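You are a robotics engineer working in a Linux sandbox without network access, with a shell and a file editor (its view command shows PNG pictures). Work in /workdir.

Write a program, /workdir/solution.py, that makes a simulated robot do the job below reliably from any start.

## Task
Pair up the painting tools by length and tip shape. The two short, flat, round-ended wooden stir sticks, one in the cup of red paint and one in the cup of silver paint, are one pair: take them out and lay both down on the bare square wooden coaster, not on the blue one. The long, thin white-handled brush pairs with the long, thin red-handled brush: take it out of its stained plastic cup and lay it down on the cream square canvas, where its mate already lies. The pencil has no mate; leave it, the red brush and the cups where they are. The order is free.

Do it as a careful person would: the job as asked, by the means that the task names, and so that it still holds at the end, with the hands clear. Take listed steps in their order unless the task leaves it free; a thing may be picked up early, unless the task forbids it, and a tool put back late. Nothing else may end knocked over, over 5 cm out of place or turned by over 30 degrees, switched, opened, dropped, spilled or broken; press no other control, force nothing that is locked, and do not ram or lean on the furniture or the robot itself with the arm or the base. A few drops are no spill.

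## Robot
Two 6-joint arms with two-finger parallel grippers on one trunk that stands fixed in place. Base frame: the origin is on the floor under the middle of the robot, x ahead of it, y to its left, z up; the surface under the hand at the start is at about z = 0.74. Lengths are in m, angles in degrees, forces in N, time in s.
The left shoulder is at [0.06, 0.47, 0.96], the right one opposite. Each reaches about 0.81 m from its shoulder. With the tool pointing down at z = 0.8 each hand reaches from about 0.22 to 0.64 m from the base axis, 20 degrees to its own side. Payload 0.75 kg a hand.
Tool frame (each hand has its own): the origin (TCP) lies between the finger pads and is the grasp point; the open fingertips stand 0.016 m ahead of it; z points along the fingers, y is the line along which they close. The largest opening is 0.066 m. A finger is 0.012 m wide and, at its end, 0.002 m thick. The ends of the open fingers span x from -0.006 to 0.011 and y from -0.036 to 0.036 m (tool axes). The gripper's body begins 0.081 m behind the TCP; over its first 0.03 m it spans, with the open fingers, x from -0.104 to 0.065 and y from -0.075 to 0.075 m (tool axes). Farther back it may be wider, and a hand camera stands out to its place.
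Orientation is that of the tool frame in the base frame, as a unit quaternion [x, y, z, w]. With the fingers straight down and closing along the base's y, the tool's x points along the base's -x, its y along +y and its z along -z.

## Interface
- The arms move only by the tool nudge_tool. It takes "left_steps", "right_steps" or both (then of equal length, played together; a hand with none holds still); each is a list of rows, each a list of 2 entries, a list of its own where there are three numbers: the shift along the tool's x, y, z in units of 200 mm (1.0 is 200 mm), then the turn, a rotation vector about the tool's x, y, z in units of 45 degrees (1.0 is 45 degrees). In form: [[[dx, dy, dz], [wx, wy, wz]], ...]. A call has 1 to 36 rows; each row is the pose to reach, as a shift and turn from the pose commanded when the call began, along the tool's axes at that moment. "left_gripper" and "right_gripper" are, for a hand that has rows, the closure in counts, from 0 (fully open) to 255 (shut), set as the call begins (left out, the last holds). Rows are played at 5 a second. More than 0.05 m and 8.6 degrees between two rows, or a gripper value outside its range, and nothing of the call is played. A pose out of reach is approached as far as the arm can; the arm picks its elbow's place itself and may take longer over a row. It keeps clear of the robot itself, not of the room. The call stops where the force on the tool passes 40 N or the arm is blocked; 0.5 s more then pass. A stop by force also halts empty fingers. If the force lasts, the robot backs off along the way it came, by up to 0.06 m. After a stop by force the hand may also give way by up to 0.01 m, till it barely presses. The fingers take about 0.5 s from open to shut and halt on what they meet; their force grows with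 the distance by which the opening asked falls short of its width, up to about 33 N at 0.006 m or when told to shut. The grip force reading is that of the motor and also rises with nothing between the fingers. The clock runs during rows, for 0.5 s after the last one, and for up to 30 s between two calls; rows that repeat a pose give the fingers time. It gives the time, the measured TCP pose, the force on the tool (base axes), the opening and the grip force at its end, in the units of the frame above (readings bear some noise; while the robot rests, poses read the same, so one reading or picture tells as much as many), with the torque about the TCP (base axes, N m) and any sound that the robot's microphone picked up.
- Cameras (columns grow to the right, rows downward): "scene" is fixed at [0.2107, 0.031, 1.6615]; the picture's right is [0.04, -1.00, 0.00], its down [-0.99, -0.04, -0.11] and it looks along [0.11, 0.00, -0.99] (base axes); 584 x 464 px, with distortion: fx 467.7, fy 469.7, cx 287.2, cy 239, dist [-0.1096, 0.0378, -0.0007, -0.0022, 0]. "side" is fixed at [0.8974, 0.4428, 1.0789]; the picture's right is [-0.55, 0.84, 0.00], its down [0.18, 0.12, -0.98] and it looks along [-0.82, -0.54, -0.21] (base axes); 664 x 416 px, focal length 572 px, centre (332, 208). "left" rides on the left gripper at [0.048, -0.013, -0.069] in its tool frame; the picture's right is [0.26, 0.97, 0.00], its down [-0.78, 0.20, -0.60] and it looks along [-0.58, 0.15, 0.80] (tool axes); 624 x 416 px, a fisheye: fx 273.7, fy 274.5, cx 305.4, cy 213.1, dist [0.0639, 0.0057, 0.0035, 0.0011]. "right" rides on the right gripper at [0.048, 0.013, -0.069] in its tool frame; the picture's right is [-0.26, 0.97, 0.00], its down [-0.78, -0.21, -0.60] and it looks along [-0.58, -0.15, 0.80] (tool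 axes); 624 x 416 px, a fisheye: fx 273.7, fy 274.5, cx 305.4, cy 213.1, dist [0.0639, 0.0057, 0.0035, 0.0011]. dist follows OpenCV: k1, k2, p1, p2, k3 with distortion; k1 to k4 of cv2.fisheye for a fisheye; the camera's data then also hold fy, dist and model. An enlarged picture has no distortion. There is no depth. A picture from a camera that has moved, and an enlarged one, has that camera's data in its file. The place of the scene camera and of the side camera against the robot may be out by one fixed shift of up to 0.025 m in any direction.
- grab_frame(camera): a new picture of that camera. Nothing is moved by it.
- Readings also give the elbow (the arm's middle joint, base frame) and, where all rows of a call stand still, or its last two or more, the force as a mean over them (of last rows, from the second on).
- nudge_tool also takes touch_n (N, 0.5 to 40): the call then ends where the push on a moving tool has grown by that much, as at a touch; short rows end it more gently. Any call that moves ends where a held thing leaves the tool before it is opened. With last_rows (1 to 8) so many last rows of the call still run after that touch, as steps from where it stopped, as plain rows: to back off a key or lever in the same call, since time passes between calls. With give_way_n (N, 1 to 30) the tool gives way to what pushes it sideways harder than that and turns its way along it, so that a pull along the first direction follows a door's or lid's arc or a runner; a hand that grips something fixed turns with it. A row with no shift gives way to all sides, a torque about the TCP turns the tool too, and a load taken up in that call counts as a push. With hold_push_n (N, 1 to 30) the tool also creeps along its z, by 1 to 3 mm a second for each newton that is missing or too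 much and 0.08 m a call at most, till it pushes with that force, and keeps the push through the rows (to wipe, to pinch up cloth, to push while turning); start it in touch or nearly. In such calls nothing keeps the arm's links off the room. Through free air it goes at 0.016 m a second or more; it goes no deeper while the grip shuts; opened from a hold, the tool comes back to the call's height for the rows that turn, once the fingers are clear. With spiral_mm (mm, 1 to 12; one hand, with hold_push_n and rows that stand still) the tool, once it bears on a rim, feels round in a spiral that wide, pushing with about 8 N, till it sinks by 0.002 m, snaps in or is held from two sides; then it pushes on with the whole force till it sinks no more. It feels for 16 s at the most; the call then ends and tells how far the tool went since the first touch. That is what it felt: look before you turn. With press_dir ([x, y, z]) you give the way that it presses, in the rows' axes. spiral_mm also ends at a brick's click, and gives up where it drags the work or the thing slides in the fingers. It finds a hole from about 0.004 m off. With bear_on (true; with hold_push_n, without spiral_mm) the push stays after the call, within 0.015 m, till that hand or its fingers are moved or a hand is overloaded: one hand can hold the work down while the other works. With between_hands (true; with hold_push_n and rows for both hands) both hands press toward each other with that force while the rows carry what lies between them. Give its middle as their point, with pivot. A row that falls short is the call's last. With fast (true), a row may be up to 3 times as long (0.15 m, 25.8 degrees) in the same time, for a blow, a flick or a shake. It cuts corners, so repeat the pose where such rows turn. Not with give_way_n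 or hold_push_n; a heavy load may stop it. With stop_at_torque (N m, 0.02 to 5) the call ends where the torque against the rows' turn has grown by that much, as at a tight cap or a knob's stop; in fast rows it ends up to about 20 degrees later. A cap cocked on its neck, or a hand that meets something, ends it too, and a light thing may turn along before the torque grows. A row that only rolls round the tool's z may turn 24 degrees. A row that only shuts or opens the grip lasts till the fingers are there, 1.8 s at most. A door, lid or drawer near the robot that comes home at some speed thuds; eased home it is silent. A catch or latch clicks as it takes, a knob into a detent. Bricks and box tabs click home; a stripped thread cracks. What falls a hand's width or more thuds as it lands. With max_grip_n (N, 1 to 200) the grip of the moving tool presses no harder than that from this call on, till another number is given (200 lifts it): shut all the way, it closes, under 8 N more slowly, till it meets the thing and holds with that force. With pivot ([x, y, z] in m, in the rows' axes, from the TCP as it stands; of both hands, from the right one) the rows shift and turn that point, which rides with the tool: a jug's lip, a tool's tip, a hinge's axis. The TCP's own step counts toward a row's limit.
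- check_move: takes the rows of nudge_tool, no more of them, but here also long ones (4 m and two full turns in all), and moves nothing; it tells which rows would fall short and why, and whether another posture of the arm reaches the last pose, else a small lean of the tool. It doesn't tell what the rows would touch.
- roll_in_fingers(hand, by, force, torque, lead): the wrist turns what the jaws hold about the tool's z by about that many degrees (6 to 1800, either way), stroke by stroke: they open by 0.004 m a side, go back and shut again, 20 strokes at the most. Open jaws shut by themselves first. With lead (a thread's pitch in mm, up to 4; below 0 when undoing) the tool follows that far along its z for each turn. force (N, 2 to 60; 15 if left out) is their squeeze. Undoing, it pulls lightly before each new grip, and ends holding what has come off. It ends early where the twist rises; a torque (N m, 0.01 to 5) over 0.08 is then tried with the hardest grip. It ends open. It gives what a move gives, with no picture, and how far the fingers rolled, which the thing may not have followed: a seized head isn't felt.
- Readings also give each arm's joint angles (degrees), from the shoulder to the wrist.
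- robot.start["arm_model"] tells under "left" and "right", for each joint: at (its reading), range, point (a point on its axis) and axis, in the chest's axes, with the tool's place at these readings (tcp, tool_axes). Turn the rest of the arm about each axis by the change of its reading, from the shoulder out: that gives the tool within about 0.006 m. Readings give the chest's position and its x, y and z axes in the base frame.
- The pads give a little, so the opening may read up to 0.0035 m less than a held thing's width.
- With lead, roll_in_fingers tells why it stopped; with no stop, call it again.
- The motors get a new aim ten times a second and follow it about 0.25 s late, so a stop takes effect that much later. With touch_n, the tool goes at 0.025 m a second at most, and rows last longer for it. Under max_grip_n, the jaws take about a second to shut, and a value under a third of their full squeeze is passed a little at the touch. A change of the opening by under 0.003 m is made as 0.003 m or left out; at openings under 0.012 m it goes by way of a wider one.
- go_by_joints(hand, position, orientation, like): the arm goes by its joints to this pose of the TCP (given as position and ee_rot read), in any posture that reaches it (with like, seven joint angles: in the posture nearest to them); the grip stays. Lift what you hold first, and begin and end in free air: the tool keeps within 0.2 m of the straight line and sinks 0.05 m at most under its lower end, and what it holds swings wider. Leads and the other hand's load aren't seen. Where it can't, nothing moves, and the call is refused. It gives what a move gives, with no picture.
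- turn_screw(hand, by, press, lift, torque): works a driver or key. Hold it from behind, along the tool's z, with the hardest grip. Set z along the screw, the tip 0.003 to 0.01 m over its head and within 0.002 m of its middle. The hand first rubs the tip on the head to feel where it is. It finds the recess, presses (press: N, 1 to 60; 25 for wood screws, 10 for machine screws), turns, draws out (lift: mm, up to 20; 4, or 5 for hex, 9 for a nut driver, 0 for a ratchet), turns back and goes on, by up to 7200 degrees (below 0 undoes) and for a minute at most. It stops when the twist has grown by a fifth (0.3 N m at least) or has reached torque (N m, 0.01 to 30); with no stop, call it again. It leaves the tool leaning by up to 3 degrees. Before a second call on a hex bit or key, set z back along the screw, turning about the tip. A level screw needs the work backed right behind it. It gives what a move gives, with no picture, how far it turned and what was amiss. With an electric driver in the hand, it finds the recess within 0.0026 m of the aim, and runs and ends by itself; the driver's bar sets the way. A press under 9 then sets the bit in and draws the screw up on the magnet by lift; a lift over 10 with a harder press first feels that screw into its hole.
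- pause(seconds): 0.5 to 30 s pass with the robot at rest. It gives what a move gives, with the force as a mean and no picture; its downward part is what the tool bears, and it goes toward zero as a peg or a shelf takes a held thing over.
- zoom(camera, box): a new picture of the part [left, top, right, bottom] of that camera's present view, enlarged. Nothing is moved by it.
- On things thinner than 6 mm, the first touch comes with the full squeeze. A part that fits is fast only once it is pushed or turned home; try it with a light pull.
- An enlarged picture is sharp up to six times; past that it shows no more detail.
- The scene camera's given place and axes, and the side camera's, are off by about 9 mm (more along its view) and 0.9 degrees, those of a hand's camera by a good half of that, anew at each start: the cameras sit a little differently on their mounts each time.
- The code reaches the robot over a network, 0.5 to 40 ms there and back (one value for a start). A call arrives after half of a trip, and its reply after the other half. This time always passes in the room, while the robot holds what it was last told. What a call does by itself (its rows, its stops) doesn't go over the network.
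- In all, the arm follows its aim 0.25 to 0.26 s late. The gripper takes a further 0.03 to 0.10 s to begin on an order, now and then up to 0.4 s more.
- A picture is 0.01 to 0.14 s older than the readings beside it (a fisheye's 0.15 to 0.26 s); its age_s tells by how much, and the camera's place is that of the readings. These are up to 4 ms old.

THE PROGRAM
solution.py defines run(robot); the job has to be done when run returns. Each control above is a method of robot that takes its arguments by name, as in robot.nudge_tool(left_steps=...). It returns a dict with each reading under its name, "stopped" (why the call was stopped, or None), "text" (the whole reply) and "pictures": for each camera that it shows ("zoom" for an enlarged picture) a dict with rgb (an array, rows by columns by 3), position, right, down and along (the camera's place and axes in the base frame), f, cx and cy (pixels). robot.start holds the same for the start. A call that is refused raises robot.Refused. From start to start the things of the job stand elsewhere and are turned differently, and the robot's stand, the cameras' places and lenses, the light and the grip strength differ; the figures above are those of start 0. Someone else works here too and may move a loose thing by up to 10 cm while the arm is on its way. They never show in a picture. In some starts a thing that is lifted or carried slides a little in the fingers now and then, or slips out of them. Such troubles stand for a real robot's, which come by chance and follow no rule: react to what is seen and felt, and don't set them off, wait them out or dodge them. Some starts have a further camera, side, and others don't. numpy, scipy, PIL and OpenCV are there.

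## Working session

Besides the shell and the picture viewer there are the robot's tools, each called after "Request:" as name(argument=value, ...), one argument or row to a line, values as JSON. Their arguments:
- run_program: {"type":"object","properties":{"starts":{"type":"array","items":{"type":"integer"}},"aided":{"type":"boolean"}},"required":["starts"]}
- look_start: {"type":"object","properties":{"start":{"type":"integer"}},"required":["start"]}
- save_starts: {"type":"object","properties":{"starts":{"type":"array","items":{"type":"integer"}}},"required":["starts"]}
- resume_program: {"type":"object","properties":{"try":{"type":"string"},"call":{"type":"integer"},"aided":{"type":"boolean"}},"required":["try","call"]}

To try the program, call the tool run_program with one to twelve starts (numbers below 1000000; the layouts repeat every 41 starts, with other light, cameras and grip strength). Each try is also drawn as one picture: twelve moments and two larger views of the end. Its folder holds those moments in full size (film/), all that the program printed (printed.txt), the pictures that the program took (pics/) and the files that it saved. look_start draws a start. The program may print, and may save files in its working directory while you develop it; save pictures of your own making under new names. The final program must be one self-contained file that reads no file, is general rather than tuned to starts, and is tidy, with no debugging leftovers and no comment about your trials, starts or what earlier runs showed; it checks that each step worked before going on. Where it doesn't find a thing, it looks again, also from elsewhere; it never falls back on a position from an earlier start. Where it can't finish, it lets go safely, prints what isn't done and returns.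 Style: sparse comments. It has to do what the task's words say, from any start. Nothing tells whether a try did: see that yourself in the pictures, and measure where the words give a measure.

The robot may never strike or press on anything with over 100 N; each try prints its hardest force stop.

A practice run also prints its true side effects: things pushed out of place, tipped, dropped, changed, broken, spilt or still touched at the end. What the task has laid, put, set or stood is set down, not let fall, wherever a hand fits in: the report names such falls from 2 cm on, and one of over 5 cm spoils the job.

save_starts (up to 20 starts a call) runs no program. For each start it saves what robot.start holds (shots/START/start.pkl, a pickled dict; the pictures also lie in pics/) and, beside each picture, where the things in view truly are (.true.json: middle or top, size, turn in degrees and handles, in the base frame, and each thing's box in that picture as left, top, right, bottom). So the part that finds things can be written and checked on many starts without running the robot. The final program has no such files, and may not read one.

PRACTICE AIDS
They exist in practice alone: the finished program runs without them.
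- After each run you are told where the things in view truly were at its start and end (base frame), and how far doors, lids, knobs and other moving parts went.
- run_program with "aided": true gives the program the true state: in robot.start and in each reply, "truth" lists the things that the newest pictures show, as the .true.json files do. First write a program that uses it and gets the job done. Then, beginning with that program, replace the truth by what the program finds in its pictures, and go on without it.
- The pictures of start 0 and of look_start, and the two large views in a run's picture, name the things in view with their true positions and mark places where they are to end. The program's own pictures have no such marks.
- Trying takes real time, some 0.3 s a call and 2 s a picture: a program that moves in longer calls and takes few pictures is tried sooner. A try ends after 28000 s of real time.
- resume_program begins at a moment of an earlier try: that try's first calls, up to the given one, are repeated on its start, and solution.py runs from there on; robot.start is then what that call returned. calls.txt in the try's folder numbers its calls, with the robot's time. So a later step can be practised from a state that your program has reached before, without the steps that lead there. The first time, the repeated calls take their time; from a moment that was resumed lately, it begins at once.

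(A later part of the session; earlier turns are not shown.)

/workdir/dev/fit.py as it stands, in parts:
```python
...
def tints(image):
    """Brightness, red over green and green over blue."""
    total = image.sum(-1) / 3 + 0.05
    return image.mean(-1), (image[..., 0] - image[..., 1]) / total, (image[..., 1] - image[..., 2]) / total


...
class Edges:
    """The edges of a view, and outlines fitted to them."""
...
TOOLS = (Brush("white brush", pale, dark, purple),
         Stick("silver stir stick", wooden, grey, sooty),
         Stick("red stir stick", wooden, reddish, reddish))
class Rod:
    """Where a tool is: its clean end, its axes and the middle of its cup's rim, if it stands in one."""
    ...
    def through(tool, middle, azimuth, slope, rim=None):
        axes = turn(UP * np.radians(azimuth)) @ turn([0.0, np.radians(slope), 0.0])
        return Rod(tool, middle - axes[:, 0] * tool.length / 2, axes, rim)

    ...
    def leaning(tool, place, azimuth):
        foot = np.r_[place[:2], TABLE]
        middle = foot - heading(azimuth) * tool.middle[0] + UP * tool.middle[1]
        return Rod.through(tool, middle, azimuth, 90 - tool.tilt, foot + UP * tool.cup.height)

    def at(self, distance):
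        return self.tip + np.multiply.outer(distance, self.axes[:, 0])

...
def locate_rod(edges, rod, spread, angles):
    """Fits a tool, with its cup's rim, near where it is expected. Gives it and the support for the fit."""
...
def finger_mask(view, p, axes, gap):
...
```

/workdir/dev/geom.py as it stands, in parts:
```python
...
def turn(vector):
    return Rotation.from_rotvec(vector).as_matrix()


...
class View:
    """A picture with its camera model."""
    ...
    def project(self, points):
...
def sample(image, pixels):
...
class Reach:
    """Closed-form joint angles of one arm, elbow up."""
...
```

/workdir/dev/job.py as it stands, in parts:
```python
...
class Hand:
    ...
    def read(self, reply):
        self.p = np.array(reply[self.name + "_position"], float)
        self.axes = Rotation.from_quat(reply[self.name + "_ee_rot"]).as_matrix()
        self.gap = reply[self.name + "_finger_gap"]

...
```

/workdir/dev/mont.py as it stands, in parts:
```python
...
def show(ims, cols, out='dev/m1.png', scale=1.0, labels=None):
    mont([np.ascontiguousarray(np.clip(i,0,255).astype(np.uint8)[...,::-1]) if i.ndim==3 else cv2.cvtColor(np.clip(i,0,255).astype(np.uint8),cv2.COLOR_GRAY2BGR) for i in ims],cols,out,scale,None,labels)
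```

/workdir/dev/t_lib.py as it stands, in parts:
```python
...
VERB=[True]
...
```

```bash
cd /workdir; cat runs/007_start7/log.txt | grep -vE "^  (guess|square|cups|pic)" | cut -c1-260; cat dev/t_lib.py dev/mont.py dev/v.py dev/t_scene.py; cat dev/old/exp3.py
```

```text
  move right 15 [ 0.267 -0.579  1.046] [-3.5  0.9 -3.7] 1.0313 0.066 [-8.5, 6.0, -9.1] None 3.6
  move left 14 [0.268 0.579 1.046] [-1.6 -1.2 -3.6] 1.1516 0.066 [-9.0, -6.3, -9.1] None 6.9
  rod white brush [ 4.735  1.834 15.908] [   0.268    0.144 -160.893    0.   ] 0.9256 0.7777 like 1.0
  rod silver stir stick [ -3.894   0.185 -14.868] [ -0.616  -0.08  100.801  -2.042] 0.9834 0.9054 like 0.9167
  rod red stir stick [ -0.481   1.129 -17.085] [ 0.025  0.553 39.636 -2.291] 0.9277 0.8839 like 1.0
SEEN wooden coaster [ 0.51  -0.028  0.746] 63  False err [-5.562 19.164  3.   ] 63.0 0
SEEN canvas [0.302 0.27  0.776] 0  False err [-8.335 19.966 18.   ] -90.0 0
SEEN white brush [0.498 0.178 0.814] -161 True False err [-6.4  20.35  0.  ] 110.0 30
SEEN silver stir stick [ 0.327 -0.11   0.791] 100 True False err [-6.018 17.348  0.   ] 11.0 36
SEEN red stir stick [0.29  0.058 0.791] 40 True False err [-6.443 18.935  0.   ] -45.0 36
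PLAN white brush left 62 0.05 [0.3   0.225 0.776] 177.3505 0.0 0.3533
  move left 31 [0.467 0.167 0.923] [-0.487 -0.485  8.043] 1.0068 0.066 [2.9, -3.8, 7.1] None 17.4
  mount [-6.145 -1.457  6.224] 0.9807
  rod white brush [  1.596 -44.081   3.937] [-4.238 -2.07   0.613  0.   ] 0.9236 0.7775 like 1.0
register [  1.596 -44.081   3.937] [  1.596 -44.081   0.   ]
  move left 5 [0.487 0.14  0.876] [-2.336  2.278  3.308] 0.4435 0.066 [-11.1, 14.0, 2.4] None 19.7
  rod white brush [-2.174  2.146 -3.506] [-0.35   0.705 -0.022  0.   ] 0.893 0.7069 like 1.0
  move left 4 [0.506 0.141 0.843] [-4.351 -1.375  2.808] 0.3259 0.066 [-13.0, 12.8, 3.9] None 21.5
  move left 2 [0.509 0.144 0.843] [-3.367 -2.229  2.608] 0.299 0.066 [-11.8, 9.3, 3.1] None 22.4
  rod white brush [-2.722  2.954  0.408] [ 0.205  0.934 -0.193  0.   ] 0.8816 0.7232 like 0.8931
  move left 2 [0.508 0.146 0.84 ] [-1.459 -3.57  -0.751] 0.5247 0.066 [7.1, -9.0, 2.1] None 23.7
  move left 2 [0.506 0.15  0.835] [-1.651 -0.81  -8.71 ] 0.9809 0.066 [12.1, -13.5, -3.3] None 24.6
  move left 2 [0.505 0.149 0.835] [ -3.043   1.449 -17.169] 1.8456 0.066 [5.1, -4.9, -8.3] None 25.6
  move left 7 [0.504 0.148 0.837] [ -3.143   0.349 -15.069] 1.6236 0.0057 [6.8, -5.6, -0.6] None 30.1
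gripped 0.0057 0.0547 62.356 0.0014
  move left 8 [0.52  0.157 0.909] [ -4.256   0.149 -21.821] 2.2308 0.0057 [-1.9, 1.9, -10.3] None 32.2
  move left 2 [0.521 0.156 0.916] [ -3.456  -0.251 -21.674] 2.2676 0.0057 [-1.6, 1.7, -9.5] None 33.2
PLAN lay white brush [0.301 0.181 0.776] 177.3505 0.0 0.3319
carry level 0.0 0.02
  move left 15 [0.33  0.174 0.833] [ 2.883 -5.013  5.679] 1.354 0.0057 [1.8, -3.4, 3.3] None 36.8
  marks [0.    0.01  0.004] 1.1116 1.5276
TRUTH hover [0.31, 0.186, 0.833] 85.0 85 [0.822, 0.845] exp [0.304 0.176 0.829] 87 83 goal [0.31, 0.25, 0.758]
refound [ 0. 10.  0.] 0.0
register [ 0. 10.  0.] [  1.596 -39.081   0.   ]
  move left 4 [0.325 0.19  0.807] [ 0.967 -4.926  5.559] 1.2621 0.0057 [3.1, -3.4, 5.1] None 38.3
  move left 5 [0.326 0.191 0.789] [-0.15  -3.139  5.038] 0.709 0.0057 [-4.1, 3.4, 7.8] None 39.8
  move left 3 [0.327 0.191 0.785] [ 0.65  -3.339  6.638] 0.9013 0.0057 [-4.5, 5.3, 15.7] None 41.0
  move left 3 [0.327 0.191 0.782] [ 1.05  -3.339 10.238] 1.0033 0.0057 [-3.3, 3.7, 19.9] None 42.1
down [  0.083   1.587 -10.321] [0.301 0.191 0.776] 177.3505
TRUTH down [0.307, 0.202, 0.784] 86.0 86 [0.775, 0.793] exp [0.301 0.192 0.779] 87 84 goal [0.31, 0.25, 0.754]
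  move left 4 [0.328 0.193 0.782] [ 1.85  -1.539  9.438] 0.8371 0.0268 [-11.0, 11.9, 15.5] None 43.7
  move left 6 [0.322 0.197 0.811] [ -3.45    2.861 -11.462] 1.4391 0.0277 [0.8, 0.3, -8.7] None 45.4
  move left 3 [0.322 0.197 0.831] [ -4.25    2.961 -12.162] 1.5837 0.0277 [-3.3, 1.9, -10.0] None 46.5
  move left 36 [0.269 0.579 1.042] [-1.  -1.3 -8.2] 2.0783 0.0658 [-3.5, -3.8, -7.9] None 54.3
  laid? white brush 1.2614 [0.301 0.185 0.78 ]
  rod white brush [-1.755 -0.132  0.005] [-0.003 -0.036  1.881  0.   ] 0.8932  like 1.0
  rod silver stir stick [ -2.25   -1.302 -14.358] [ -0.649  -0.169 100.861  -2.173] 0.9825 0.907 like 0.9167
  rod red stir stick [ -1.312  -0.421 -16.85 ] [-0.042  0.483 39.694 -2.37 ] 0.9282 0.9046 like 1.0
SEEN wooden coaster [ 0.512 -0.067  0.746] 63  False err [ -3.959 -19.951   3.   ] 63.0 0
SEEN canvas [0.302 0.227 0.776] -1  False err [ -6.963 -19.014  18.   ] -91.0 0
SEEN white brush [0.299 0.185 0.78 ] 177 False True err [ -7.218 -19.146   0.005] 87.0 90
SEEN silver stir stick [ 0.329 -0.149  0.791] 100 True False err [ -4.484 -21.724   0.   ] 11.0 36
SEEN red stir stick [0.291 0.019 0.791] 40 True False err [ -4.834 -20.108   0.   ] -45.0 36
PLAN silver stir stick right 62 0.02 [ 0.504 -0.08   0.746] 328.3589 0.0 0.8556
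  move right 22 [ 0.327 -0.13   0.908] [1.041 1.73  6.674] 1.0279 0.066 [2.6, 4.2, 6.5] None 64.8
  mount [-6.528  5.11  -0.133] 0.9897
  rod silver stir stick [14.04  21.764 -1.812] [-2.278 -2.818 -2.136  1.715] 0.9673 0.8929 like 0.9167
register [14.04  21.764 -1.812] [  1.596 -34.081   0.   ]
  move right 5 [ 0.337 -0.129  0.856] [-1.976 -0.701  3.458] 0.3578 0.066 [-9.8, -14.9, 1.7] None 67.1
  rod silver stir stick [-2.003  2.382  0.595] [-0.047  0.161  0.022  0.925] 0.9633 0.8576 like 0.9167
  move right 4 [ 0.345 -0.14   0.828] [1.319 2.894 6.519] 0.7611 0.066 [3.3, 6.9, 3.8] None 68.9
  move right 2 [ 0.342 -0.144  0.824] [2.214 2.49  5.281] 1.0537 0.066 [-1.4, -2.3, 3.4] None 69.8
  rod silver stir stick [-1.578  1.494 -0.078] [0.158 0.337 0.084 1.841] 0.9383 0.8567 like 0.9167
  move right 2 [ 0.341 -0.144  0.824] [2.969 0.361 4.45 ] 1.0255 0.066 [-4.0, -8.5, 1.6] None 71.4
  move right 7 [ 0.339 -0.144  0.823] [0.969 0.461 3.55 ] 0.3913 0.0073 [-6.1, -10.6, 0.8] None 75.7
gripped 0.0073 0.019 62.6411 0.0011
  move right 8 [ 0.339 -0.162  0.884] [-1.113  1.529 -9.989] 0.7578 0.0073 [7.6, 13.4, -5.1] None 77.9
  move right 3 [ 0.338 -0.165  0.896] [ -2.213  -1.071 -12.029] 1.5965 0.0073 [-1.4, -2.6, -9.0] None 79.0
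PLAN lay silver stir stick [ 0.504 -0.075  0.746] 328.3589 0.0 0.8312
carry level 0.06 0.0134
  move right 27 [ 0.472 -0.052  0.805] [-0.074  2.984  7.24 ] 0.5239 0.0073 [-0.5, 1.6, 3.7] None 85.4
TRUTH hover [0.497, -0.07, 0.793] -122.0 78 [0.781, 0.806] exp [ 0.504 -0.072  0.798] -121 81 goal [0.516, -0.047, 0.743]
refound [ 5.132 13.222  1.757] -0.9083
register [ 5.132 13.222  1.757] [  4.162 -27.469   0.   ]
  move right 3 [ 0.478 -0.045  0.774] [ 1.309 -0.694  3.124] 0.1835 0.0073 [-20.3, -26.5, 4.1] None 87.0
  move right 2 [ 0.478 -0.041  0.778] [ 2.292 -0.372  2.308] 0.3834 0.0073 [4.4, 7.1, 2.8] None 87.9
  move right 5 [ 0.478 -0.039  0.766] [3.574 1.85  7.092] 0.5174 0.0073 [-19.9, -26.3, 4.8] None 89.4
  move right 3 [ 0.479 -0.038  0.766] [ 4.374  2.95  12.892] 0.8722 0.0073 [9.1, 11.4, 8.4] None 90.6
down [2.083 3.322 1.584] [ 0.509 -0.062  0.748] 327.4507
TRUTH down [0.504, -0.057, 0.756] -123.0 81 [0.746, 0.766] exp [ 0.511 -0.058  0.76 ] -122 83 goal [0.518, -0.045, 0.743]
  move right 4 [ 0.479 -0.038  0.766] [ 4.874  3.35  12.992] 0.9872 0.0282 [13.4, 18.7, 1.2] None 92.6
  move right 6 [ 0.473 -0.045  0.784] [ -2.026  -3.65  -19.008] 1.5976 0.0282 [13.0, 16.1, -7.7] None 94.3
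  move right 4 [ 0.472 -0.046  0.813] [ -3.026  -4.85  -22.508] 2.2215 0.0282 [-3.4, -3.5, -8.6] None 95.6
TEXT right hand out of reach, approached as far as the arm can: row 4 (row 4: the arm is stretched; short by 0.034 m and 0.0 degrees) | right joints allow a turn about the tool's z of: [90.0, -250.0]
  move right 21 [ 0.474 -0.043  0.939] [ 204.   537.5 -110.8] 37.9272 0.066 [-6.3, -9.3, 0.1] None 97.1
  laid? white brush 1.2611 [0.303 0.197 0.78 ]
  rod white brush [-1.716 -0.083  0.021] [-0.003 -0.04   1.921  0.   ] 0.8608  like 1.0
  rod silver stir stick [  3.136   4.699 -11.939] [  -0.729   -1.384 -108.223   -0.951] 0.1958 0.921 like 0.0833
  rod silver stir stick [-2.072  4.021 -1.033] [   0.624   -0.274 -125.97     5.241] 0.6681 0.249 like 0.0
  rod silver stir stick [ -1.184  11.22  -19.462] [  0.258   0.056 -43.782   0.175] 0.4447 0.3061 like 0.7177
  lying? silver stir stick 1.0276 [ 0.72  -0.463  0.745]
  rod silver stir stick [ 3.182  2.164 -6.745] [-0.893 -3.44  -4.97   4.635] 0.9858  like 0.0
  lying? silver stir stick 0.9874 [ 0.723 -0.478  0.745]
  rod silver stir stick [-0.953  1.463 10.386] [-0.116  4.196  6.864  3.039] 0.9923  like 0.0
  lying? silver stir stick 0.9564 [ 0.182 -0.568  0.745]
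  rod silver stir stick [-4.271  1.484  8.7  ] [-2.868 -6.959  1.265 20.684] 0.9023  like 0.0
  lying? silver stir stick 0.935 [ 0.175 -0.122  0.745]
  rod silver stir stick [  0.66  -11.475   7.651] [  1.602  -5.131   0.13  -15.141] 0.7565  like 0.9532
  rod red stir stick [ -1.289   1.181 -16.745] [ 0.047  0.542 39.656 -2.199] 0.9285 0.8868 like 1.0
  move right 14 [ 0.422 -0.076  0.951] [  1.6   3.6 -18.8] 1.235 0.066 [23.8, 25.1, 3.5] None 112.0
  move right 17 [ 0.269 -0.581  1.042] [-0.9 -0.5 -8.4] 1.2341 0.066 [-2.3, 2.2, -9.1] None 117.5
SEEN canvas [0.305 0.239 0.776] -1  False err [-4.389 -7.4   18.   ] -91.0 0
SEEN wooden coaster [ 0.521 -0.069  0.746] 63  False err [ 11.502 -13.534   3.   ] 64.0 0
SEEN white brush [0.301 0.197 0.78 ] 177 False True err [-4.606 -7.483  0.021] 87.0 90
SEEN silver stir stick [ 0.172 -0.136  0.741] 90 False False err [-322.803  -68.908   -6.   ] -121.0 90
SEEN red stir stick [0.294 0.03  0.791] 40 True False err [-2.311 -8.534  0.   ] -45.0 36
PLAN red stir stick left 46 0.02 [ 0.505 -0.071  0.746] 277.9114 0.0 16.2917
  move left 18 [0.292 0.026 0.916] [ 3.534 -0.423  7.318] 0.9678 0.0658 [4.1, -3.6, 7.4] None 123.0
  rod red stir stick [  2.962  -6.524 -12.88 ] [-2.533 -2.576  2.42  -2.605] 0.9385 0.546 like 1.0
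register [  2.962  -6.524 -12.88 ] [  6.728 -33.993   0.   ]
  move left 6 [0.282 0.016 0.852] [ 2.874 -2.231  8.53 ] 0.9937 0.0658 [2.7, -3.4, 6.7] None 125.3
  rod red stir stick [-2.586  2.705 11.997] [-0.942  0.611 -0.141 -3.324] 0.9651 0.5216 like 1.0
  move left 3 [0.277 0.014 0.823] [ 2.585 -2.091  7.393] 0.6306 0.0658 [3.6, -4.1, 5.9] None 126.9
  rod red stir stick [-1.225  1.99   0.999] [-0.137 -0.058  0.201 -1.534] 0.9673 0.4916 like 0.4011
  move left 7 [0.276 0.014 0.822] [ 1.185 -2.191  5.693] 0.6306 0.0077 [-1.2, 3.7, 2.4] None 131.6
gripped 0.0077 0.0187 45.7326 -0.0011
  move left 8 [0.257 0.008 0.874] [ -1.272   4.366 -16.533] 1.9592 0.0077 [-0.7, 3.4, -8.9] None 133.7
  move left 3 [0.257 0.008 0.895] [ -1.272   3.566 -17.66 ] 1.9592 0.0077 [-0.5, 2.0, -9.8] None 134.9
carry level 0.06 0.0145
  move left 28 [0.538 0.184 0.794] [-1.6   -3.448  2.602] 0.7255 0.0077 [-12.1, 4.6, 5.5] None 142.0
  move left 3 [0.542 0.185 0.773] [ 0.    -5.297  5.604] 0.912 0.0077 [2.3, -0.9, 4.9] None 143.1
  move left 6 [0.541 0.187 0.757] [ 0.8   -5.645  9.606] 1.0905 0.0077 [-7.4, 2.7, 8.9] None 144.8
  move left 3 [0.542 0.187 0.757] [ 1.6   -5.845 15.406] 1.5615 0.0077 [-20.1, 8.4, 17.6] None 146.0
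down [ 1.6   -0.548  0.802] [0.54 0.15 0.74] 270
TRUTH down [0.539, 0.155, 0.752] 176.0 81 [0.743, 0.762] exp [0.542 0.149 0.752] -179 81 goal [0.509, -0.055, 0.743]
TEXT left joints allow a turn about the tool's z of: [70.0, -270.0] | stops so far: 1, the hardest at 40 N | stopped in row 1 (left hand): the force on the tool passed its limit at 40 N (the readings are from after the stop); the commanded pose is now the meas
  move left 4 [0.539 0.186 0.758] [-1.3   -6.645 16.306] 1.8761 0.0211 [4.3, -1.5, 0.4] stopped in row 1 (left hand): the force on the tool passed its limit at 40 N (the readings are from after the stop); the commanded pose is now the measured one 146.8
  move left 3 [0.54  0.186 0.757] [ 1.3 -0.1 -0.4] 0.4429 0.0279 [5.1, -0.7, 2.3] None 148.0
  move left 4 [0.538 0.187 0.772] [ -0.7   1.4 -15.7] 1.2278 0.0282 [14.2, -4.1, -9.9] None 149.3
  move left 3 [0.538 0.187 0.788] [ -0.3   0.9 -14.8] 1.2445 0.0282 [19.0, -6.6, -9.4] None 150.4
  move left 25 [0.268 0.58  1.047] [-1.8  0.2 -2.7] 1.081 0.066 [10.0, 5.1, 3.1] None 156.0
  laid? white brush 1.2607 [0.306 0.192 0.78 ]
  rod white brush [-1.788 -1.625 -0.048] [-0.003 -0.034  1.871  0.   ] 0.8941  like 1.0
  laid? silver stir stick 1.0886 [ 0.497 -0.082  0.747]
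  rod silver stir stick [-1.165  0.152  0.089] [-0.065 -0.022 -0.63  -2.142] 0.897  like 0.8333
  laid? red stir stick 0.6328 [ 0.497 -0.082  0.747]
  rod red stir stick [-1.165  0.152  0.089] [-0.065 -0.022 -0.63  -2.142] 0.897  like 0.0
  laid? red stir stick 0.6084 [ 0.521 -0.018  0.747]
  rod red stir stick [ 0.027 -1.435  0.054] [-0.007  0.011  0.045  0.509] 0.4151  like 0.0
  laid? red stir stick 0.3205 [ 0.554 -0.093  0.747]
  rod red stir stick [ 0.605 -2.615  0.08 ] [ 0.027  0.013 -0.929 -0.974] 0.2848  like 0.0805
  rod red stir stick [  0.935   0.808 -13.925] [ -0.07   -0.02  -60.082   0.082] 0.2181 0.9313 like 0.0085
  rod red stir stick [ 0.084  3.978 -8.344] [  -0.164    0.101 -100.186    0.322] 0.1621 0.7443 like 0.0
  rod red stir stick [  2.722   5.437 -12.697] [  -0.724   -0.991 -108.278   -1.056] 0.178 0.9176 like 0.0833
  lying? red stir stick 0.7949 [0.537 0.14  0.745]
  rod red stir stick [ 2.502  0.988 29.759] [-0.391 -0.179  1.503  0.55 ] 0.9006  like 1.0
SEEN wooden coaster [ 0.51  -0.07   0.746] 65  False err [  1.379 -15.14    3.   ] 64.0 0
SEEN canvas [0.307 0.232 0.776] -1  False err [ -1.83  -13.928  18.   ] -91.0 0
SEEN white brush [0.304 0.19  0.78 ] 177 False True err [ -2.118 -14.052  -0.048] 87.0 90
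SEEN silver stir stick [ 0.496 -0.082  0.747] -31 False True err [  0.714 -14.988   0.089] -121.0 90
SEEN red stir stick [0.539 0.143 0.741] -93 False False err [  0.379 -12.253   0.   ] 176.0 90
PLAN red stir stick left 66 0.023 [ 0.524 -0.054  0.746] 319.3699 0.0 4.0315
  move left 22 [0.548 0.217 0.842] [ 3.666 -0.681  9.345] 1.2271 0.066 [6.1, -1.0, 6.4] None 170.2
  rod red stir stick [9.553 7.584 6.074] [ 2.279 -0.94   3.04   2.253] 0.8527  like 0.272
  move left 3 [0.547 0.216 0.841] [ 3.266 -0.781  8.445] 1.2271 0.066 [4.1, -1.0, 5.2] None 172.1
  move left 4 [0.539 0.219 0.844] [ -5.234   1.519 -18.655] 1.8509 0.066 [-2.7, 0.5, -9.5] None 173.4
  move left 4 [0.541 0.218 0.871] [ -3.334   0.919 -18.855] 1.7716 0.066 [2.1, -0.3, -8.2] None 174.8
  move left 22 [0.269 0.579 1.046] [-1.2 -1.1 -3.6] 1.2605 0.066 [10.5, 4.3, 2.6] None 179.8
  laid? white brush 1.2599 [0.306 0.192 0.78 ]
  rod white brush [-1.77  -1.61  -0.047] [-0.003 -0.035  1.893  0.   ] 0.8935  like 1.0
  laid? silver stir stick 1.0915 [ 0.497 -0.082  0.747]
  rod silver stir stick [-1.184  0.159  0.064] [-0.06  -0.019 -0.628 -1.973] 0.9004  like 0.8333
  laid? red stir stick 0.6349 [ 0.497 -0.082  0.747]
  rod red stir stick [-1.184  0.159  0.064] [-0.06  -0.019 -0.628 -1.973] 0.9004  like 0.0
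  laid? red stir stick 0.6064 [ 0.521 -0.018  0.747]
  rod red stir stick [ 0.097 -1.433  0.051] [-0.01   0.008 -0.094  0.607] 0.4149  like 0.0
  laid? red stir stick 0.3203 [ 0.554 -0.093  0.747]
  rod red stir stick [ 1.714  0.537 -0.017] [-0.007  0.008  0.857 -0.277] 0.2696  like 0.0341
  rod red stir stick [  1.764   1.499 -13.309] [  0.817  -0.064 -51.55    0.257] 0.1758 0.9324 like 0.0
< truncated lines 170-183 >
...1.7505 0.066 [-4.3, 1.2, -8.9] None 197.0
  move left 4 [0.54  0.219 0.87 ] [ -4.138   2.022 -18.455] 1.8737 0.066 [-3.0, 1.4, -9.4] None 198.3
  move left 22 [0.267 0.579 1.047] [-2.7 -1.4 -3. ] 1.3845 0.066 [11.5, 5.8, 5.1] None 203.2
  laid? white brush 1.2607 [0.306 0.192 0.78 ]
  rod white brush [-1.775 -1.622 -0.044] [-0.003 -0.034  1.872  0.   ] 0.8915  like 1.0
  laid? silver stir stick 1.0822 [ 0.497 -0.082  0.747]
  rod silver stir stick [-1.083  0.129  0.229] [-0.075 -0.032 -0.623 -2.278] 0.9015  like 0.8333
  laid? red stir stick 0.6283 [ 0.497 -0.082  0.747]
  rod red stir stick [-1.083  0.129  0.229] [-0.075 -0.032 -0.623 -2.278] 0.9015  like 0.0
  laid? red stir stick 0.6143 [ 0.521 -0.018  0.747]
  rod red stir stick [ 0.039 -1.413  0.053] [-0.007  0.012  0.013  0.551] 0.414  like 0.0
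  laid? red stir stick 0.3185 [ 0.554 -0.093  0.747]
  rod red stir stick [ 1.246  0.264 -0.001] [ 0.011  0.028 -0.197 -1.218] 0.2553  like 0.0846
  rod red stir stick [  1.98    1.716 -12.884] [  1.006  -0.098 -50.646   0.341] 0.2148 0.9319 like 0.0
  rod red stir stick [ 0.58   3.647 -2.572] [ -0.012  -0.03  -94.608   0.012] 0.1925 0.6695 like 0.0
  rod red stir stick [  2.831   5.405 -12.958] [  -0.596   -1.036 -109.643   -1.103] 0.2003 0.9232 like 0.0833
  lying? red stir stick 0.8248 [0.537 0.14  0.745]
  rod red stir stick [ 2.495  0.99  29.731] [-0.366 -0.179  1.507  0.543] 0.9002  like 1.0
SEEN wooden coaster [ 0.51  -0.07   0.746] 65  False err [  1.378 -15.139   3.   ] 64.0 0
SEEN canvas [0.307 0.232 0.776] -1  False err [ -1.828 -13.927  18.   ] -91.0 0
SEEN white brush [0.304 0.19  0.78 ] 177 False True err [ -2.103 -14.049  -0.044] 87.0 90
SEEN silver stir stick [ 0.496 -0.082  0.747] -31 False True err [  0.795 -15.01    0.229] -121.0 90
SEEN red stir stick [0.539 0.143 0.741] -93 False False err [  0.372 -12.253   0.   ] 176.0 90
PLAN red stir stick left 66 0.023 [ 0.524 -0.054  0.746] 319.3774 0.0 4.0346
  move left 22 [0.547 0.218 0.841] [3.577 0.418 8.145] 1.3068 0.066 [6.7, -1.3, 5.7] None 217.6
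  rod red stir stick [9.462 6.043 3.982] [ 1.304 -0.786  3.077  2.041] 0.8745  like 0.3075
  move left 3 [0.547 0.218 0.84 ] [2.877 0.418 7.145] 1.2992 0.066 [5.1, -0.5, 4.9] None 219.4
  move left 4 [0.539 0.22  0.842] [ -4.623   2.618 -19.955] 1.7707 0.066 [-3.2, 1.3, -9.8] None 220.8
  move left 4 [0.541 0.219 0.871] [ -3.223   1.718 -18.455] 1.6714 0.066 [-3.2, 1.3, -9.1] None 222.1
  move left 22 [0.268 0.577 1.047] [-2.2 -3.1 -2.8] 1.4629 0.066 [12.3, 5.0, 4.3] None 227.0
  laid? white brush 1.2619 [0.306 0.192 0.78 ]
  rod white brush [-1.796 -1.628 -0.048] [-0.003 -0.034  1.876  0.   ] 0.8932  like 1.0
  laid? silver stir stick 1.0819 [ 0.497 -0.082  0.747]
  rod silver stir stick [-1.154  0.145  0.086] [-0.062 -0.021 -0.632 -2.039] 0.9019  like 0.8333
  laid? red stir stick 0.6275 [ 0.497 -0.082  0.747]
  rod red stir stick [-1.154  0.145  0.086] [-0.062 -0.021 -0.632 -2.039] 0.9019  like 0.0
  laid? red stir stick 0.6135 [ 0.521 -0.018  0.747]
  rod red stir stick [ 0.044 -1.416  0.054] [-0.006  0.014  0.041  0.544] 0.4161  like 0.0
  laid? red stir stick 0.3234 [ 0.554 -0.093  0.747]
  rod red stir stick [ 2.061  0.56  -0.012] [-0.007  0.013  1.306 -0.54 ] 0.2753  like 0.0116
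  rod red stir stick [  1.727   1.431 -14.834] [  1.023  -0.04  -55.357   0.724] 0.2566 0.9301 like 0.0
  rod red stir stick [ 0.49   4.024 -8.883] [  0.023  -0.086 -93.297   0.105] 0.2001 0.7277 like 0.0
  rod red stir stick [  2.954   5.269 -11.816] [  -0.684   -1.22  -109.351   -1.014] 0.1975 0.9189 like 0.0833
  lying? red stir stick 0.8288 [0.537 0.138 0.745]
  rod red stir stick [ 2.441  3.533 28.808] [-0.413  0.23   1.496 -0.642] 0.8898  like 1.0
SEEN wooden coaster [ 0.51  -0.07   0.746] 65  False err [  1.377 -15.14    3.   ] 64.0 0
SEEN canvas [0.307 0.232 0.776] -1  False err [ -1.829 -13.924  18.   ] -91.0 0
SEEN white brush [0.304 0.19  0.78 ] 177 False True err [ -2.125 -14.052  -0.048] 87.0 90
SEEN silver stir stick [ 0.496 -0.082  0.747] -31 False True err [  0.723 -14.994   0.086] -121.0 90
SEEN red stir stick [0.539 0.143 0.741] -94 False False err [  0.335 -12.258   0.   ] 176.0 90
PLAN red stir stick left 66 0.023 [ 0.524 -0.054  0.746] 319.3684 0.0 4.0314
  move left 22 [0.547 0.219 0.842] [3.102 1.924 9.245] 1.1033 0.066 [1.8, -0.9, 6.0] None 241.3
  rod red stir stick [9.287 5.796 2.381] [ 1.087 -0.825  3.065  2.193] 0.8839  like 0.2243
  move left 3 [0.547 0.219 0.841] [2.902 1.824 8.145] 1.1187 0.066 [5.2, -1.1, 5.5] None 243.1
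  move left 4 [0.541 0.221 0.846] [ -3.198   3.524 -16.855] 1.7505 0.066 [-4.9, 1.9, -8.3] None 244.4
  move left 4 [0.54  0.221 0.868] [ -3.398   3.324 -18.955] 2.0233 0.066 [-3.4, 0.9, -8.5] None 245.8
  move left 22 [0.27  0.578 1.048] [ 0.1 -2.  -2.5] 1.3987 0.066 [10.3, 3.9, 2.7] None 250.7
  laid? white brush 1.2606 [0.306 0.192 0.78 ]
  rod white brush [-1.762 -1.61  -0.045] [-0.003 -0.034  1.882  0.   ] 0.8985  like 1.0
  laid? silver stir stick 1.0829 [ 0.497 -0.082  0.747]
  rod silver stir stick [-1.196  0.157  0.016] [-0.061 -0.017 -0.628 -2.058] 0.8989  like 0.8333
  laid? red stir stick 0.6287 [ 0.497 -0.082  0.747]
  rod red stir stick [-1.196  0.157  0.016] [-0.061 -0.017 -0.628 -2.058] 0.8989  like 0.0
  laid? red stir stick 0.6152 [ 0.521 -0.018  0.747]
  rod red stir stick [ 0.079 -1.462  0.053] [-0.008  0.013  0.003  0.613] 0.4205  like 0.0
  laid? red stir stick 0.322 [ 0.554 -0.093  0.747]
  rod red stir stick [ 1.416 -2.37   0.1  ] [ 0.019 -0.006  0.038  0.07 ] 0.2674  like 0.0366
  rod red stir stick [  0.481   0.125 -14.162] [ -0.639   0.178 -49.671  -0.067] 0.2481 0.9311 like 0.0
  rod red stir stick [0.331 2.974 6.919] [  -0.27     0.272 -101.944    0.106] 0.1616 0.6687 like 0.0
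  rod red stir stick [  2.977   5.323 -12.43 ] [  -0.59    -1.202 -109.679   -0.883] 0.1937 0.9219 like 0.0833
  lying? red stir stick 0.828 [0.537 0.14  0.745]
  rod red stir stick [ 2.497  0.975 29.811] [-0.291  0.072  1.502 -0.208] 0.8964  like 1.0
SEEN wooden coaster [ 0.51  -0.07   0.746] 65  False err [  1.379 -15.138   3.   ] 64.0 0
SEEN canvas [0.307 0.232 0.776] -1  False err [ -1.828 -13.939  18.   ] -91.0 0
SEEN white brush [0.304 0.19  0.78 ] 177 False True err [ -2.09  -14.049  -0.045] 87.0 90
SEEN silver stir stick [ 0.496 -0.082  0.747] -31 False True err [  0.683 -14.981   0.016] -121.0 90
SEEN red stir stick [0.539 0.143 0.741] -93 False False err [  0.373 -12.264   0.   ] 176.0 90
import sys,pickle,time,glob; sys.path.insert(0,'dev')
import numpy as np
np.set_printoptions(precision=3,suppress=True,linewidth=200)
VERB=[True]
def LOG(*a):
    if VERB[0]: print(*[np.round(x,3) if isinstance(x,(float,np.floating)) else x for x in a])
def KEEP(*a): pass
for f in ('geom','fit','find'): exec(compile(open(f'dev/{f}.py').read(),f'dev/{f}.py','exec'))
from mont import show
def draw(edges,pts,im=None,col=(0,255,0)):
    im=edges.view.rgb.copy() if im is None else im
    for u,v in edges.view.project(pts):
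        if abs(u)<5e3 and abs(v)<5e3: cv2.circle(im,(int(round(u)),int(round(v))),1,col,-1)
    return im
class Fake:
    doubt=1.0
    def __init__(s,pics): s.pics=pics
    def close_up(s,points,border):
        best=None
        for p in s.pics:
            v=View(p); px=v.project(points.mean(0)); d=np.linalg.norm(px-[v.w/2,v.h/2])/v.f[0]
            if best is None or d<best[0]: best=(d,v)
        s.last=Edges(best[1]); return s.last
import cv2, numpy as np, sys
def mont(files, cols, out, scale=1.0, crop=None, labels=None):
    ims=[]
    for i,f in enumerate(files):
        im=cv2.imread(f) if isinstance(f,str) else f
        if crop: im=im[crop[1]:crop[3],crop[0]:crop[2]]
        im=cv2.resize(im,None,fx=scale,fy=scale,interpolation=cv2.INTER_CUBIC if scale>1 else cv2.INTER_AREA)
        if labels: cv2.putText(im,str(labels[i]),(3,16),0,0.55,(0,255,255),2)
        ims.append(im)
    h=max(i.shape[0] for i in ims); w=max(i.shape[1] for i in ims)
    rows=(len(ims)+cols-1)//cols
    M=np.zeros((rows*h,cols*w,3),np.uint8)
    for i,im in enumerate(ims):
        r,c=divmod(i,cols); M[r*h:r*h+im.shape[0],c*w:c*w+im.shape[1]]=im
    cv2.imwrite(out,M)
def show(ims, cols, out='dev/m1.png', scale=1.0, labels=None):
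    mont([np.ascontiguousarray(np.clip(i,0,255).astype(np.uint8)[...,::-1]) if i.ndim==3 else cv2.cvtColor(np.clip(i,0,255).astype(np.uint8),cv2.COLOR_GRAY2BGR) for i in ims],cols,out,scale,None,labels)
import sys,pickle; sys.path.insert(0,'dev')
from mont import show
L=pickle.load(open(sys.argv[1]+'/log.pkl','rb'))
cols=int(sys.argv[2]); sc=float(sys.argv[3]); idx=[int(a) for a in sys.argv[4:]]
show([L[i]['pic']['rgb'] for i in idx],cols,scale=sc,labels=[f"{i} {L[i].get('tag','')}" for i in idx])
exec(open('dev/t_lib.py').read())
ims=[]
for s in sys.argv[1:]:
    L=pickle.load(open(f'runs/004_start{s}/log.pkl','rb'))
    T={t['name']:t for t in L[0]['truth']} if isinstance(L[0]['truth'],list) else L[0]['truth']
    print('== start',s); t0=time.time()
    frame=Edges(View(L[0]['pic'])); cam=Fake([L[i]['pic'] for i in range(1,6)])
    for surf,n in ((COASTER,'square coaster'),(CANVAS,'stretched canvas')):
        r=find_square(cam,frame,surf)
        if r:
            print('SQ',n,(r[0].centre-T[n]['centre'])[:2]*1e3); im=draw(r[1],r[0].shape(np.zeros(6),r[1].view.origin)[0])
            if surf is CANVAS: im=draw(r[1],r[0].place(np.vstack(list(find_marks(r[1],r[0]).values()))),im,(0,0,255))
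            ims.append(im)
        else: ims.append(cam.last.view.rgb)
    cups=find_cups(frame)
    for tool,n,c in zip(TOOLS,('art brush','silver stir stick','red stir stick'),('stained cup','silver paint cup','red paint cup')):
        r=find_standing(cam,cups,tool)
        if r: print('ROD',n,(r.rim-T[c]['centre'])[:2]*1e3,wrap(bearing(r.axes[:,0])-T[n]['yaw']-90)); ims.append(draw(cam.last,r.shape(np.zeros(12),cam.last.view.origin)[0]))
        else: print('MISSING',n); ims.append(cam.last.view.rgb)
    print('time',time.time()-t0)
show(ims,5,scale=0.5)

CUPS={'red stir stick':('red paint cup',(0.028,0.055,0.001)),'silver stir stick':('silver paint cup',(0.028,0.055,0.001)),'art brush':('stained cup',(0.027,0.060,0.001))}
def park(hand):
    side=1 if hand.name=='left' else -1
    hand.go((np.r_[hand.aim[0][:2],max(hand.aim[0][2],0.97)],hand.aim[1]),(np.array([0.27,0.58*side,1.05]),tool_axes(0,0)),step=0.045,gap=0.066)
def run(robot):
    global ROBOT; ROBOT=robot
    T={t['name']:t for t in robot.start['truth']}
    H={h:Hand(robot,h) for h in HANDS}
    for h in H.values(): park(h)
    def truth():
        res=robot.grab_frame(camera='scene')
        for t in res['truth']: T[t['name']]=t
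    truth(); KEEP('scene',None)
    rods={n:Rod.leaning(BRUSH if 'brush' in n else STICK,T[c]['centre'],T[n]['yaw']-90,d) for n,(c,d) in CUPS.items()}
    canvas=Square(T['stretched canvas']['centre'],0,.2,CANVAS_TOP)
    def terrain(skip):
        G=Terrain(); G.add_square(canvas)
        for n,(c,d) in CUPS.items():
            G.add_disc(np.array(T[c]['centre']),.03,TABLE+d[1])
            if n in rods and n!=skip: G.add_rod(rods[n])
        for n in ('sponge','sanding block'):
            if n in T: G.add_disc(np.array(T[n]['centre']),.05,.775)
        return G.widen()
    lanes=None
    for n in ('art brush','silver stir stick','red stir stick'):
        G=terrain(n); rod=rods[n]; t0=time.time()
        if 'brush' in n:
            spots=[(canvas.centre+[0.015*np.cos(np.radians(a)),y,0],a) for a in (0,180) for y in(-.045,.045)]
        else:
            c=np.r_[T['square coaster']['centre'][:2],COASTER_TOP]
            spots=[(c+heading(a+90)*y,a) for a in range(0,360,10) for y in(-.014,.014)] if lanes is None else [(2*c-lanes[0],lanes[1]+a) for a in(0,180)]
        best=(np.inf,)
        for h in H.values():
            for c1,hold in pick_options(h,G,rod):
                for sp,a in spots:
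                    if c1>best[0]: break
                    c2,dip=lay_cost(h,G,hold,sp,a)
                    if c1+c2<best[0]: best=(c1+c2,h,hold,sp,a,dip)
        if not np.isfinite(best[0]): print('NOPLAN',n); continue
        cost,h,hold,sp,a,dip=best; LOG('PLAN',n,h.name,hold.angle,sp,a,dip,cost,time.time()-t0)
        if 'silver' in n: lanes=(sp,a)
        for o in H.values():
            if o is not h and abs(o.p[1])<.5: park(o)
        try:
            p,R=hold.hand_at(rod.tip,rod.axes); q=p-R[:,2]*.085
            top=max(h.aim[0][2],q[2],.93)
            h.go((np.r_[h.aim[0][:2],top],h.aim[1]),(np.r_[q[:2],max(q[2],.93)],R),(q,R),step=.04,gap=.066)
            if h.mount is None: h.calibrate()
            for k,b in enumerate((.04,0.0,0.0)):
                E=h.look([rod.tip,rod.at(.06),*(rod.cup[0]+.03*np.array([heading(z) for z in range(0,360,90)]))],45 if k==0 else 20)
                rod,q1,q2,x,_=locate_rod(E,rod,[.017,.017,.007] if k==0 else [.004]*3,4 if k==0 else 1.5)
                p,R2=hold.hand_at(rod.tip,rod.axes)
                if k<2: R=R2
                p=rod.at(hold.station)-R[:,2]*hold.depth
                LOG('fit',k,x[:3]*1e3,np.degrees(x[3:7]),round(q1,2),round(q2,2),'in tool',h.axes.T@(rod.at(hold.station)-h.p)*1e3)
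                if k==2 and np.linalg.norm(p-h.p)<.003: break
                h.settle(p-R[:,2]*b,R,within=.01 if b else .002)
            h.fingers(0,rows=6,max_grip_n=15); LOG('gripped',h.gap,h.reply[h.name+'_finger_force'])
            robot.grab_frame(camera=h.name); KEEP('gripped '+n,h)
            out=way_out(rod); h.go((h.aim[0]+out,h.aim[1]),step=.012); del rods[n]
            robot.grab_frame(camera=h.name); KEEP('lifted '+n,h)
            p,R=hold.laying(sp,a,dip)
            h.go((np.r_[p[:2],max(h.aim[0][2]-.02,p[2]+HOVER)],R),(p+UP*HOVER,R),step=.025)
            robot.grab_frame(camera=h.name); KEEP('hover '+n,h)
            robot.zoom(camera=h.name,box=[130,0,480,220]); KEEP('hoverz '+n,h)
            truth(); LOG('held',T[n],'exp',hold.rod_in(h.p,h.axes).at(hold.kind.length/2),90-np.degrees(np.arcsin(-hold.rod_in(h.p,h.axes).axes[2,0])),T['square coaster']['centre'])
            h.settle(p+UP*.02,R,tries=1)
            robot.grab_frame(camera=h.name); KEEP('low '+n,h)
            st=h.play(h.route([h.offset(p-UP*.015,R)],.003),touch_n=4)
            LOG('touch',st,(h.p-p)*1e3,h.reply['text'][:0])
            truth(); LOG('down',T[n])
            robot.grab_frame(camera=h.name); KEEP('down '+n,h)
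            h.fingers(.02,rows=4); LOG('open',h.gap,(h.p-p)*1e3)
            h.go((h.aim[0]+UP*.06,h.aim[1]),step=.015); h.fingers(.066)
            robot.grab_frame(camera=h.name); KEEP('after '+n,h)
            truth(); print('laid',n,np.array(T[n]['centre'])-sp,T[n]['tilt'])
        except Interrupted as e:
            print('INTERRUPTED',n,e,h.p); LOG(h.reply['text']); truth(); print(T[n]); robot.grab_frame(camera=h.name); KEEP('slip '+n,h)
            rods.pop(n,None); h.go((h.aim[0]+UP*.06,h.aim[1]),gap=.066)
    for h in H.values(): park(h)
    truth(); KEEP('end',None)
```

```bash
cd /workdir; cat > /tmp/a.py <<'E'
exec(open('dev/t_lib.py').read())
S=pickle.load(open('shots/0/start.pkl','rb'))
R=Reach(S['arm_model']['left'],np.array(S['chest position']))
print(R.limits,R.crank,R.upper,R.fore,R.hand,R.shoulder)
L=pickle.load(open('runs/007_start7/log.pkl','rb'))
for i,k in enumerate(L):
    if k['tag'].startswith(('sight','hover')): print(i,k['tag'],k['pic']['rgb'].shape,k['pic']['f'])
E
python3 /tmp/a.py; ls runs/007_start7; cat runs/007_start7/printed.txt
```

```text
[[-104.   70.]
 [   2.  178.]
 [-175.  175.]
 [-105.  126.]
 [-175.  175.]] 11.215252226447362 0.30585261156315147 0.30004809614460143 0.19971642396157607 [0.06 0.47 0.96]
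7 sight white brush (624, 624, 3) 501.2
8 sight white brush (624, 624, 3) 459.3
9 sight white brush (624, 624, 3) 345.9
10 hover white brush (416, 624, 3) 273.7
19 sight silver stir stick (624, 624, 3) 682.6
20 sight silver stir stick (624, 624, 3) 779.4
21 sight silver stir stick (624, 624, 3) 640.4
22 hover silver stir stick (416, 624, 3) 273.7
44 sight red stir stick (624, 624, 3) 768.7
45 sight red stir stick (624, 624, 3) 999.1
46 sight red stir stick (624, 624, 3) 871.3
55 sight red stir stick (624, 624, 3) 748.1
63 sight red stir stick (624, 624, 3) 751.7
71 sight red stir stick (624, 624, 3) 755.4
79 sight red stir stick (624, 624, 3) 763.2
calls.txt
film
film.png
log.pkl
log.txt
pics
printed.txt
solution.py
red stir stick: stopped in row 1 (left hand): the force on the tool passed its limit at 40 N (the readings are from after the stop); the commanded pose is now the measured one
red stir stick: it is not where it was seen
red stir stick: it is not where it was seen
red stir stick: it is not where it was seen
red stir stick: it is not where it was seen
Not done: the red stir stick is not seen lying on the wooden coaster.
```

```bash
cd /workdir; cat > /tmp/a.py <<'E'
exec(open('dev/t_lib.py').read())
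L=pickle.load(open('runs/007_start7/log.pkl','rb'))
VERB[0]=False
ims=[]
def view_of(k):
    v=View(k['pic']); v.origin=v.origin+k['axes']@k['mount'][:3]; v.axes=turn(k['axes']@k['mount'][3:])@v.axes
    return Edges(v,finger_mask(v,k['p'],k['axes'],k['gap']))
for i in (55,63,79):
    k=L[i]; E=view_of(k)
    rod=Rod.through(TOOLS[2],np.array([0.548,0.15,0.745]),-91,0)
    r,s=locate_rod(E,rod,[.01,.01,.01],4.0)
    for nm,st in (('clean',TOOLS[2].clean),('mark',TOOLS[2].marked)):
        c=sample(E.image,E.view.project(r.at(st))); print(i,nm,s,np.round(np.array(tints(c)),2)[:,::2].tolist())
    ims.append(E.view.rgb)
for i in (44,45,46):
    k=L[i]; E=view_of(k)
    rod=Rod.leaning(TOOLS[2],np.array([0.307,0.037,0.745]),42)
    r,s=locate_rod(E,rod,[.01,.01,.01],4.0)
    c=sample(E.image,E.view.project(r.at(TOOLS[2].clean))); print(i,s,np.round(np.array(tints(c)),2)[:,::2].tolist())
    ims.append(E.view.rgb)
show(ims,3,scale=0.5)
E
python3 /tmp/a.py
```

```text
55 clean 0.8328009993064565 [[0.800000011920929, 0.8100000023841858, 0.8399999737739563, 0.8600000143051147, 0.8799999952316284, 0.9100000262260437], [0.09000000357627869, 0.09000000357627869, 0.10000000149011612, 0.10000000149011612, 0.10000000149011612, 0.10000000149011612], [0.07999999821186066, 0.07999999821186066, 0.07000000029802322, 0.07000000029802322, 0.05999999865889549, 0.05999999865889549]]
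55 mark 0.8328009993064565 [[0.8100000023841858, 0.8299999833106995, 0.5799999833106995, 0.8700000047683716, 0.8899999856948853, 0.9100000262260437], [0.5099999904632568, 0.47999998927116394, 0.699999988079071, 0.4099999964237213, 0.38999998569488525, 0.3799999952316284], [-0.17000000178813934, -0.17000000178813934, -0.17000000178813934, -0.17000000178813934, -0.17000000178813934, -0.17000000178813934]]
63 clean 0.8358418995555995 [[0.800000011920929, 0.8100000023841858, 0.8399999737739563, 0.8700000047683716, 0.8899999856948853, 0.9200000166893005], [0.10000000149011612, 0.09000000357627869, 0.10000000149011612, 0.10000000149011612, 0.10000000149011612, 0.10000000149011612], [0.09000000357627869, 0.07999999821186066, 0.07999999821186066, 0.07000000029802322, 0.07000000029802322, 0.05999999865889549]]
63 mark 0.8358418995555995 [[0.8199999928474426, 0.8399999737739563, 0.7099999785423279, 0.8799999952316284, 0.8999999761581421, 0.9200000166893005], [0.49000000953674316, 0.44999998807907104, 0.5400000214576721, 0.38999998569488525, 0.3700000047683716, 0.3499999940395355], [-0.1599999964237213, -0.17000000178813934, -0.1599999964237213, -0.1599999964237213, -0.1599999964237213, -0.1599999964237213]]
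79 clean 0.8527790947852123 [[0.7900000214576721, 0.800000011920929, 0.8299999833106995, 0.8500000238418579, 0.8799999952316284, 0.8999999761581421], [0.09000000357627869, 0.09000000357627869, 0.09000000357627869, 0.10000000149011612, 0.10000000149011612, 0.10000000149011612], [0.07999999821186066, 0.07000000029802322, 0.07000000029802322, 0.05999999865889549, 0.05999999865889549, 0.05999999865889549]]
79 mark 0.8527790947852123 [[0.8100000023841858, 0.8299999833106995, 0.7400000095367432, 0.8799999952316284, 0.8999999761581421, 0.9100000262260437], [0.47999998927116394, 0.44999998807907104, 0.5, 0.38999998569488525, 0.36000001430511475, 0.3499999940395355], [-0.17000000178813934, -0.17000000178813934, -0.1599999964237213, -0.17000000178813934, -0.17000000178813934, -0.17000000178813934]]
44 0.8826538754242462 [[0.4099999964237213, 0.4300000071525574, 0.4699999988079071, 0.5099999904632568, 0.5400000214576721, 0.550000011920929], [0.25, 0.23000000417232513, 0.2199999988079071, 0.23000000417232513, 0.25, 0.28999999165534973], [0.23999999463558197, 0.23000000417232513, 0.23000000417232513, 0.23000000417232513, 0.23999999463558197, 0.23999999463558197]]
45 0.8073634759099821 [[0.38999998569488525, 0.4099999964237213, 0.4399999976158142, 0.41999998688697815, 0.4399999976158142, 0.5199999809265137], [0.27000001072883606, 0.25, 0.23999999463558197, 0.27000001072883606, 0.3199999928474426, 0.33000001311302185], [0.20999999344348907, 0.1899999976158142, 0.18000000715255737, 0.17000000178813934, 0.20000000298023224, 0.2199999988079071]]
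46 0.8334444440390341 [[0.44999998807907104, 0.41999998688697815, 0.4399999976158142, 0.4300000071525574, 0.41999998688697815, 0.38999998569488525], [0.2199999988079071, 0.25, 0.25999999046325684, 0.3100000023841858, 0.3499999940395355, 0.46000000834465027], [0.17000000178813934, 0.12999999523162842, 0.11999999731779099, 0.11999999731779099, 0.12999999523162842, 0.12999999523162842]]
```

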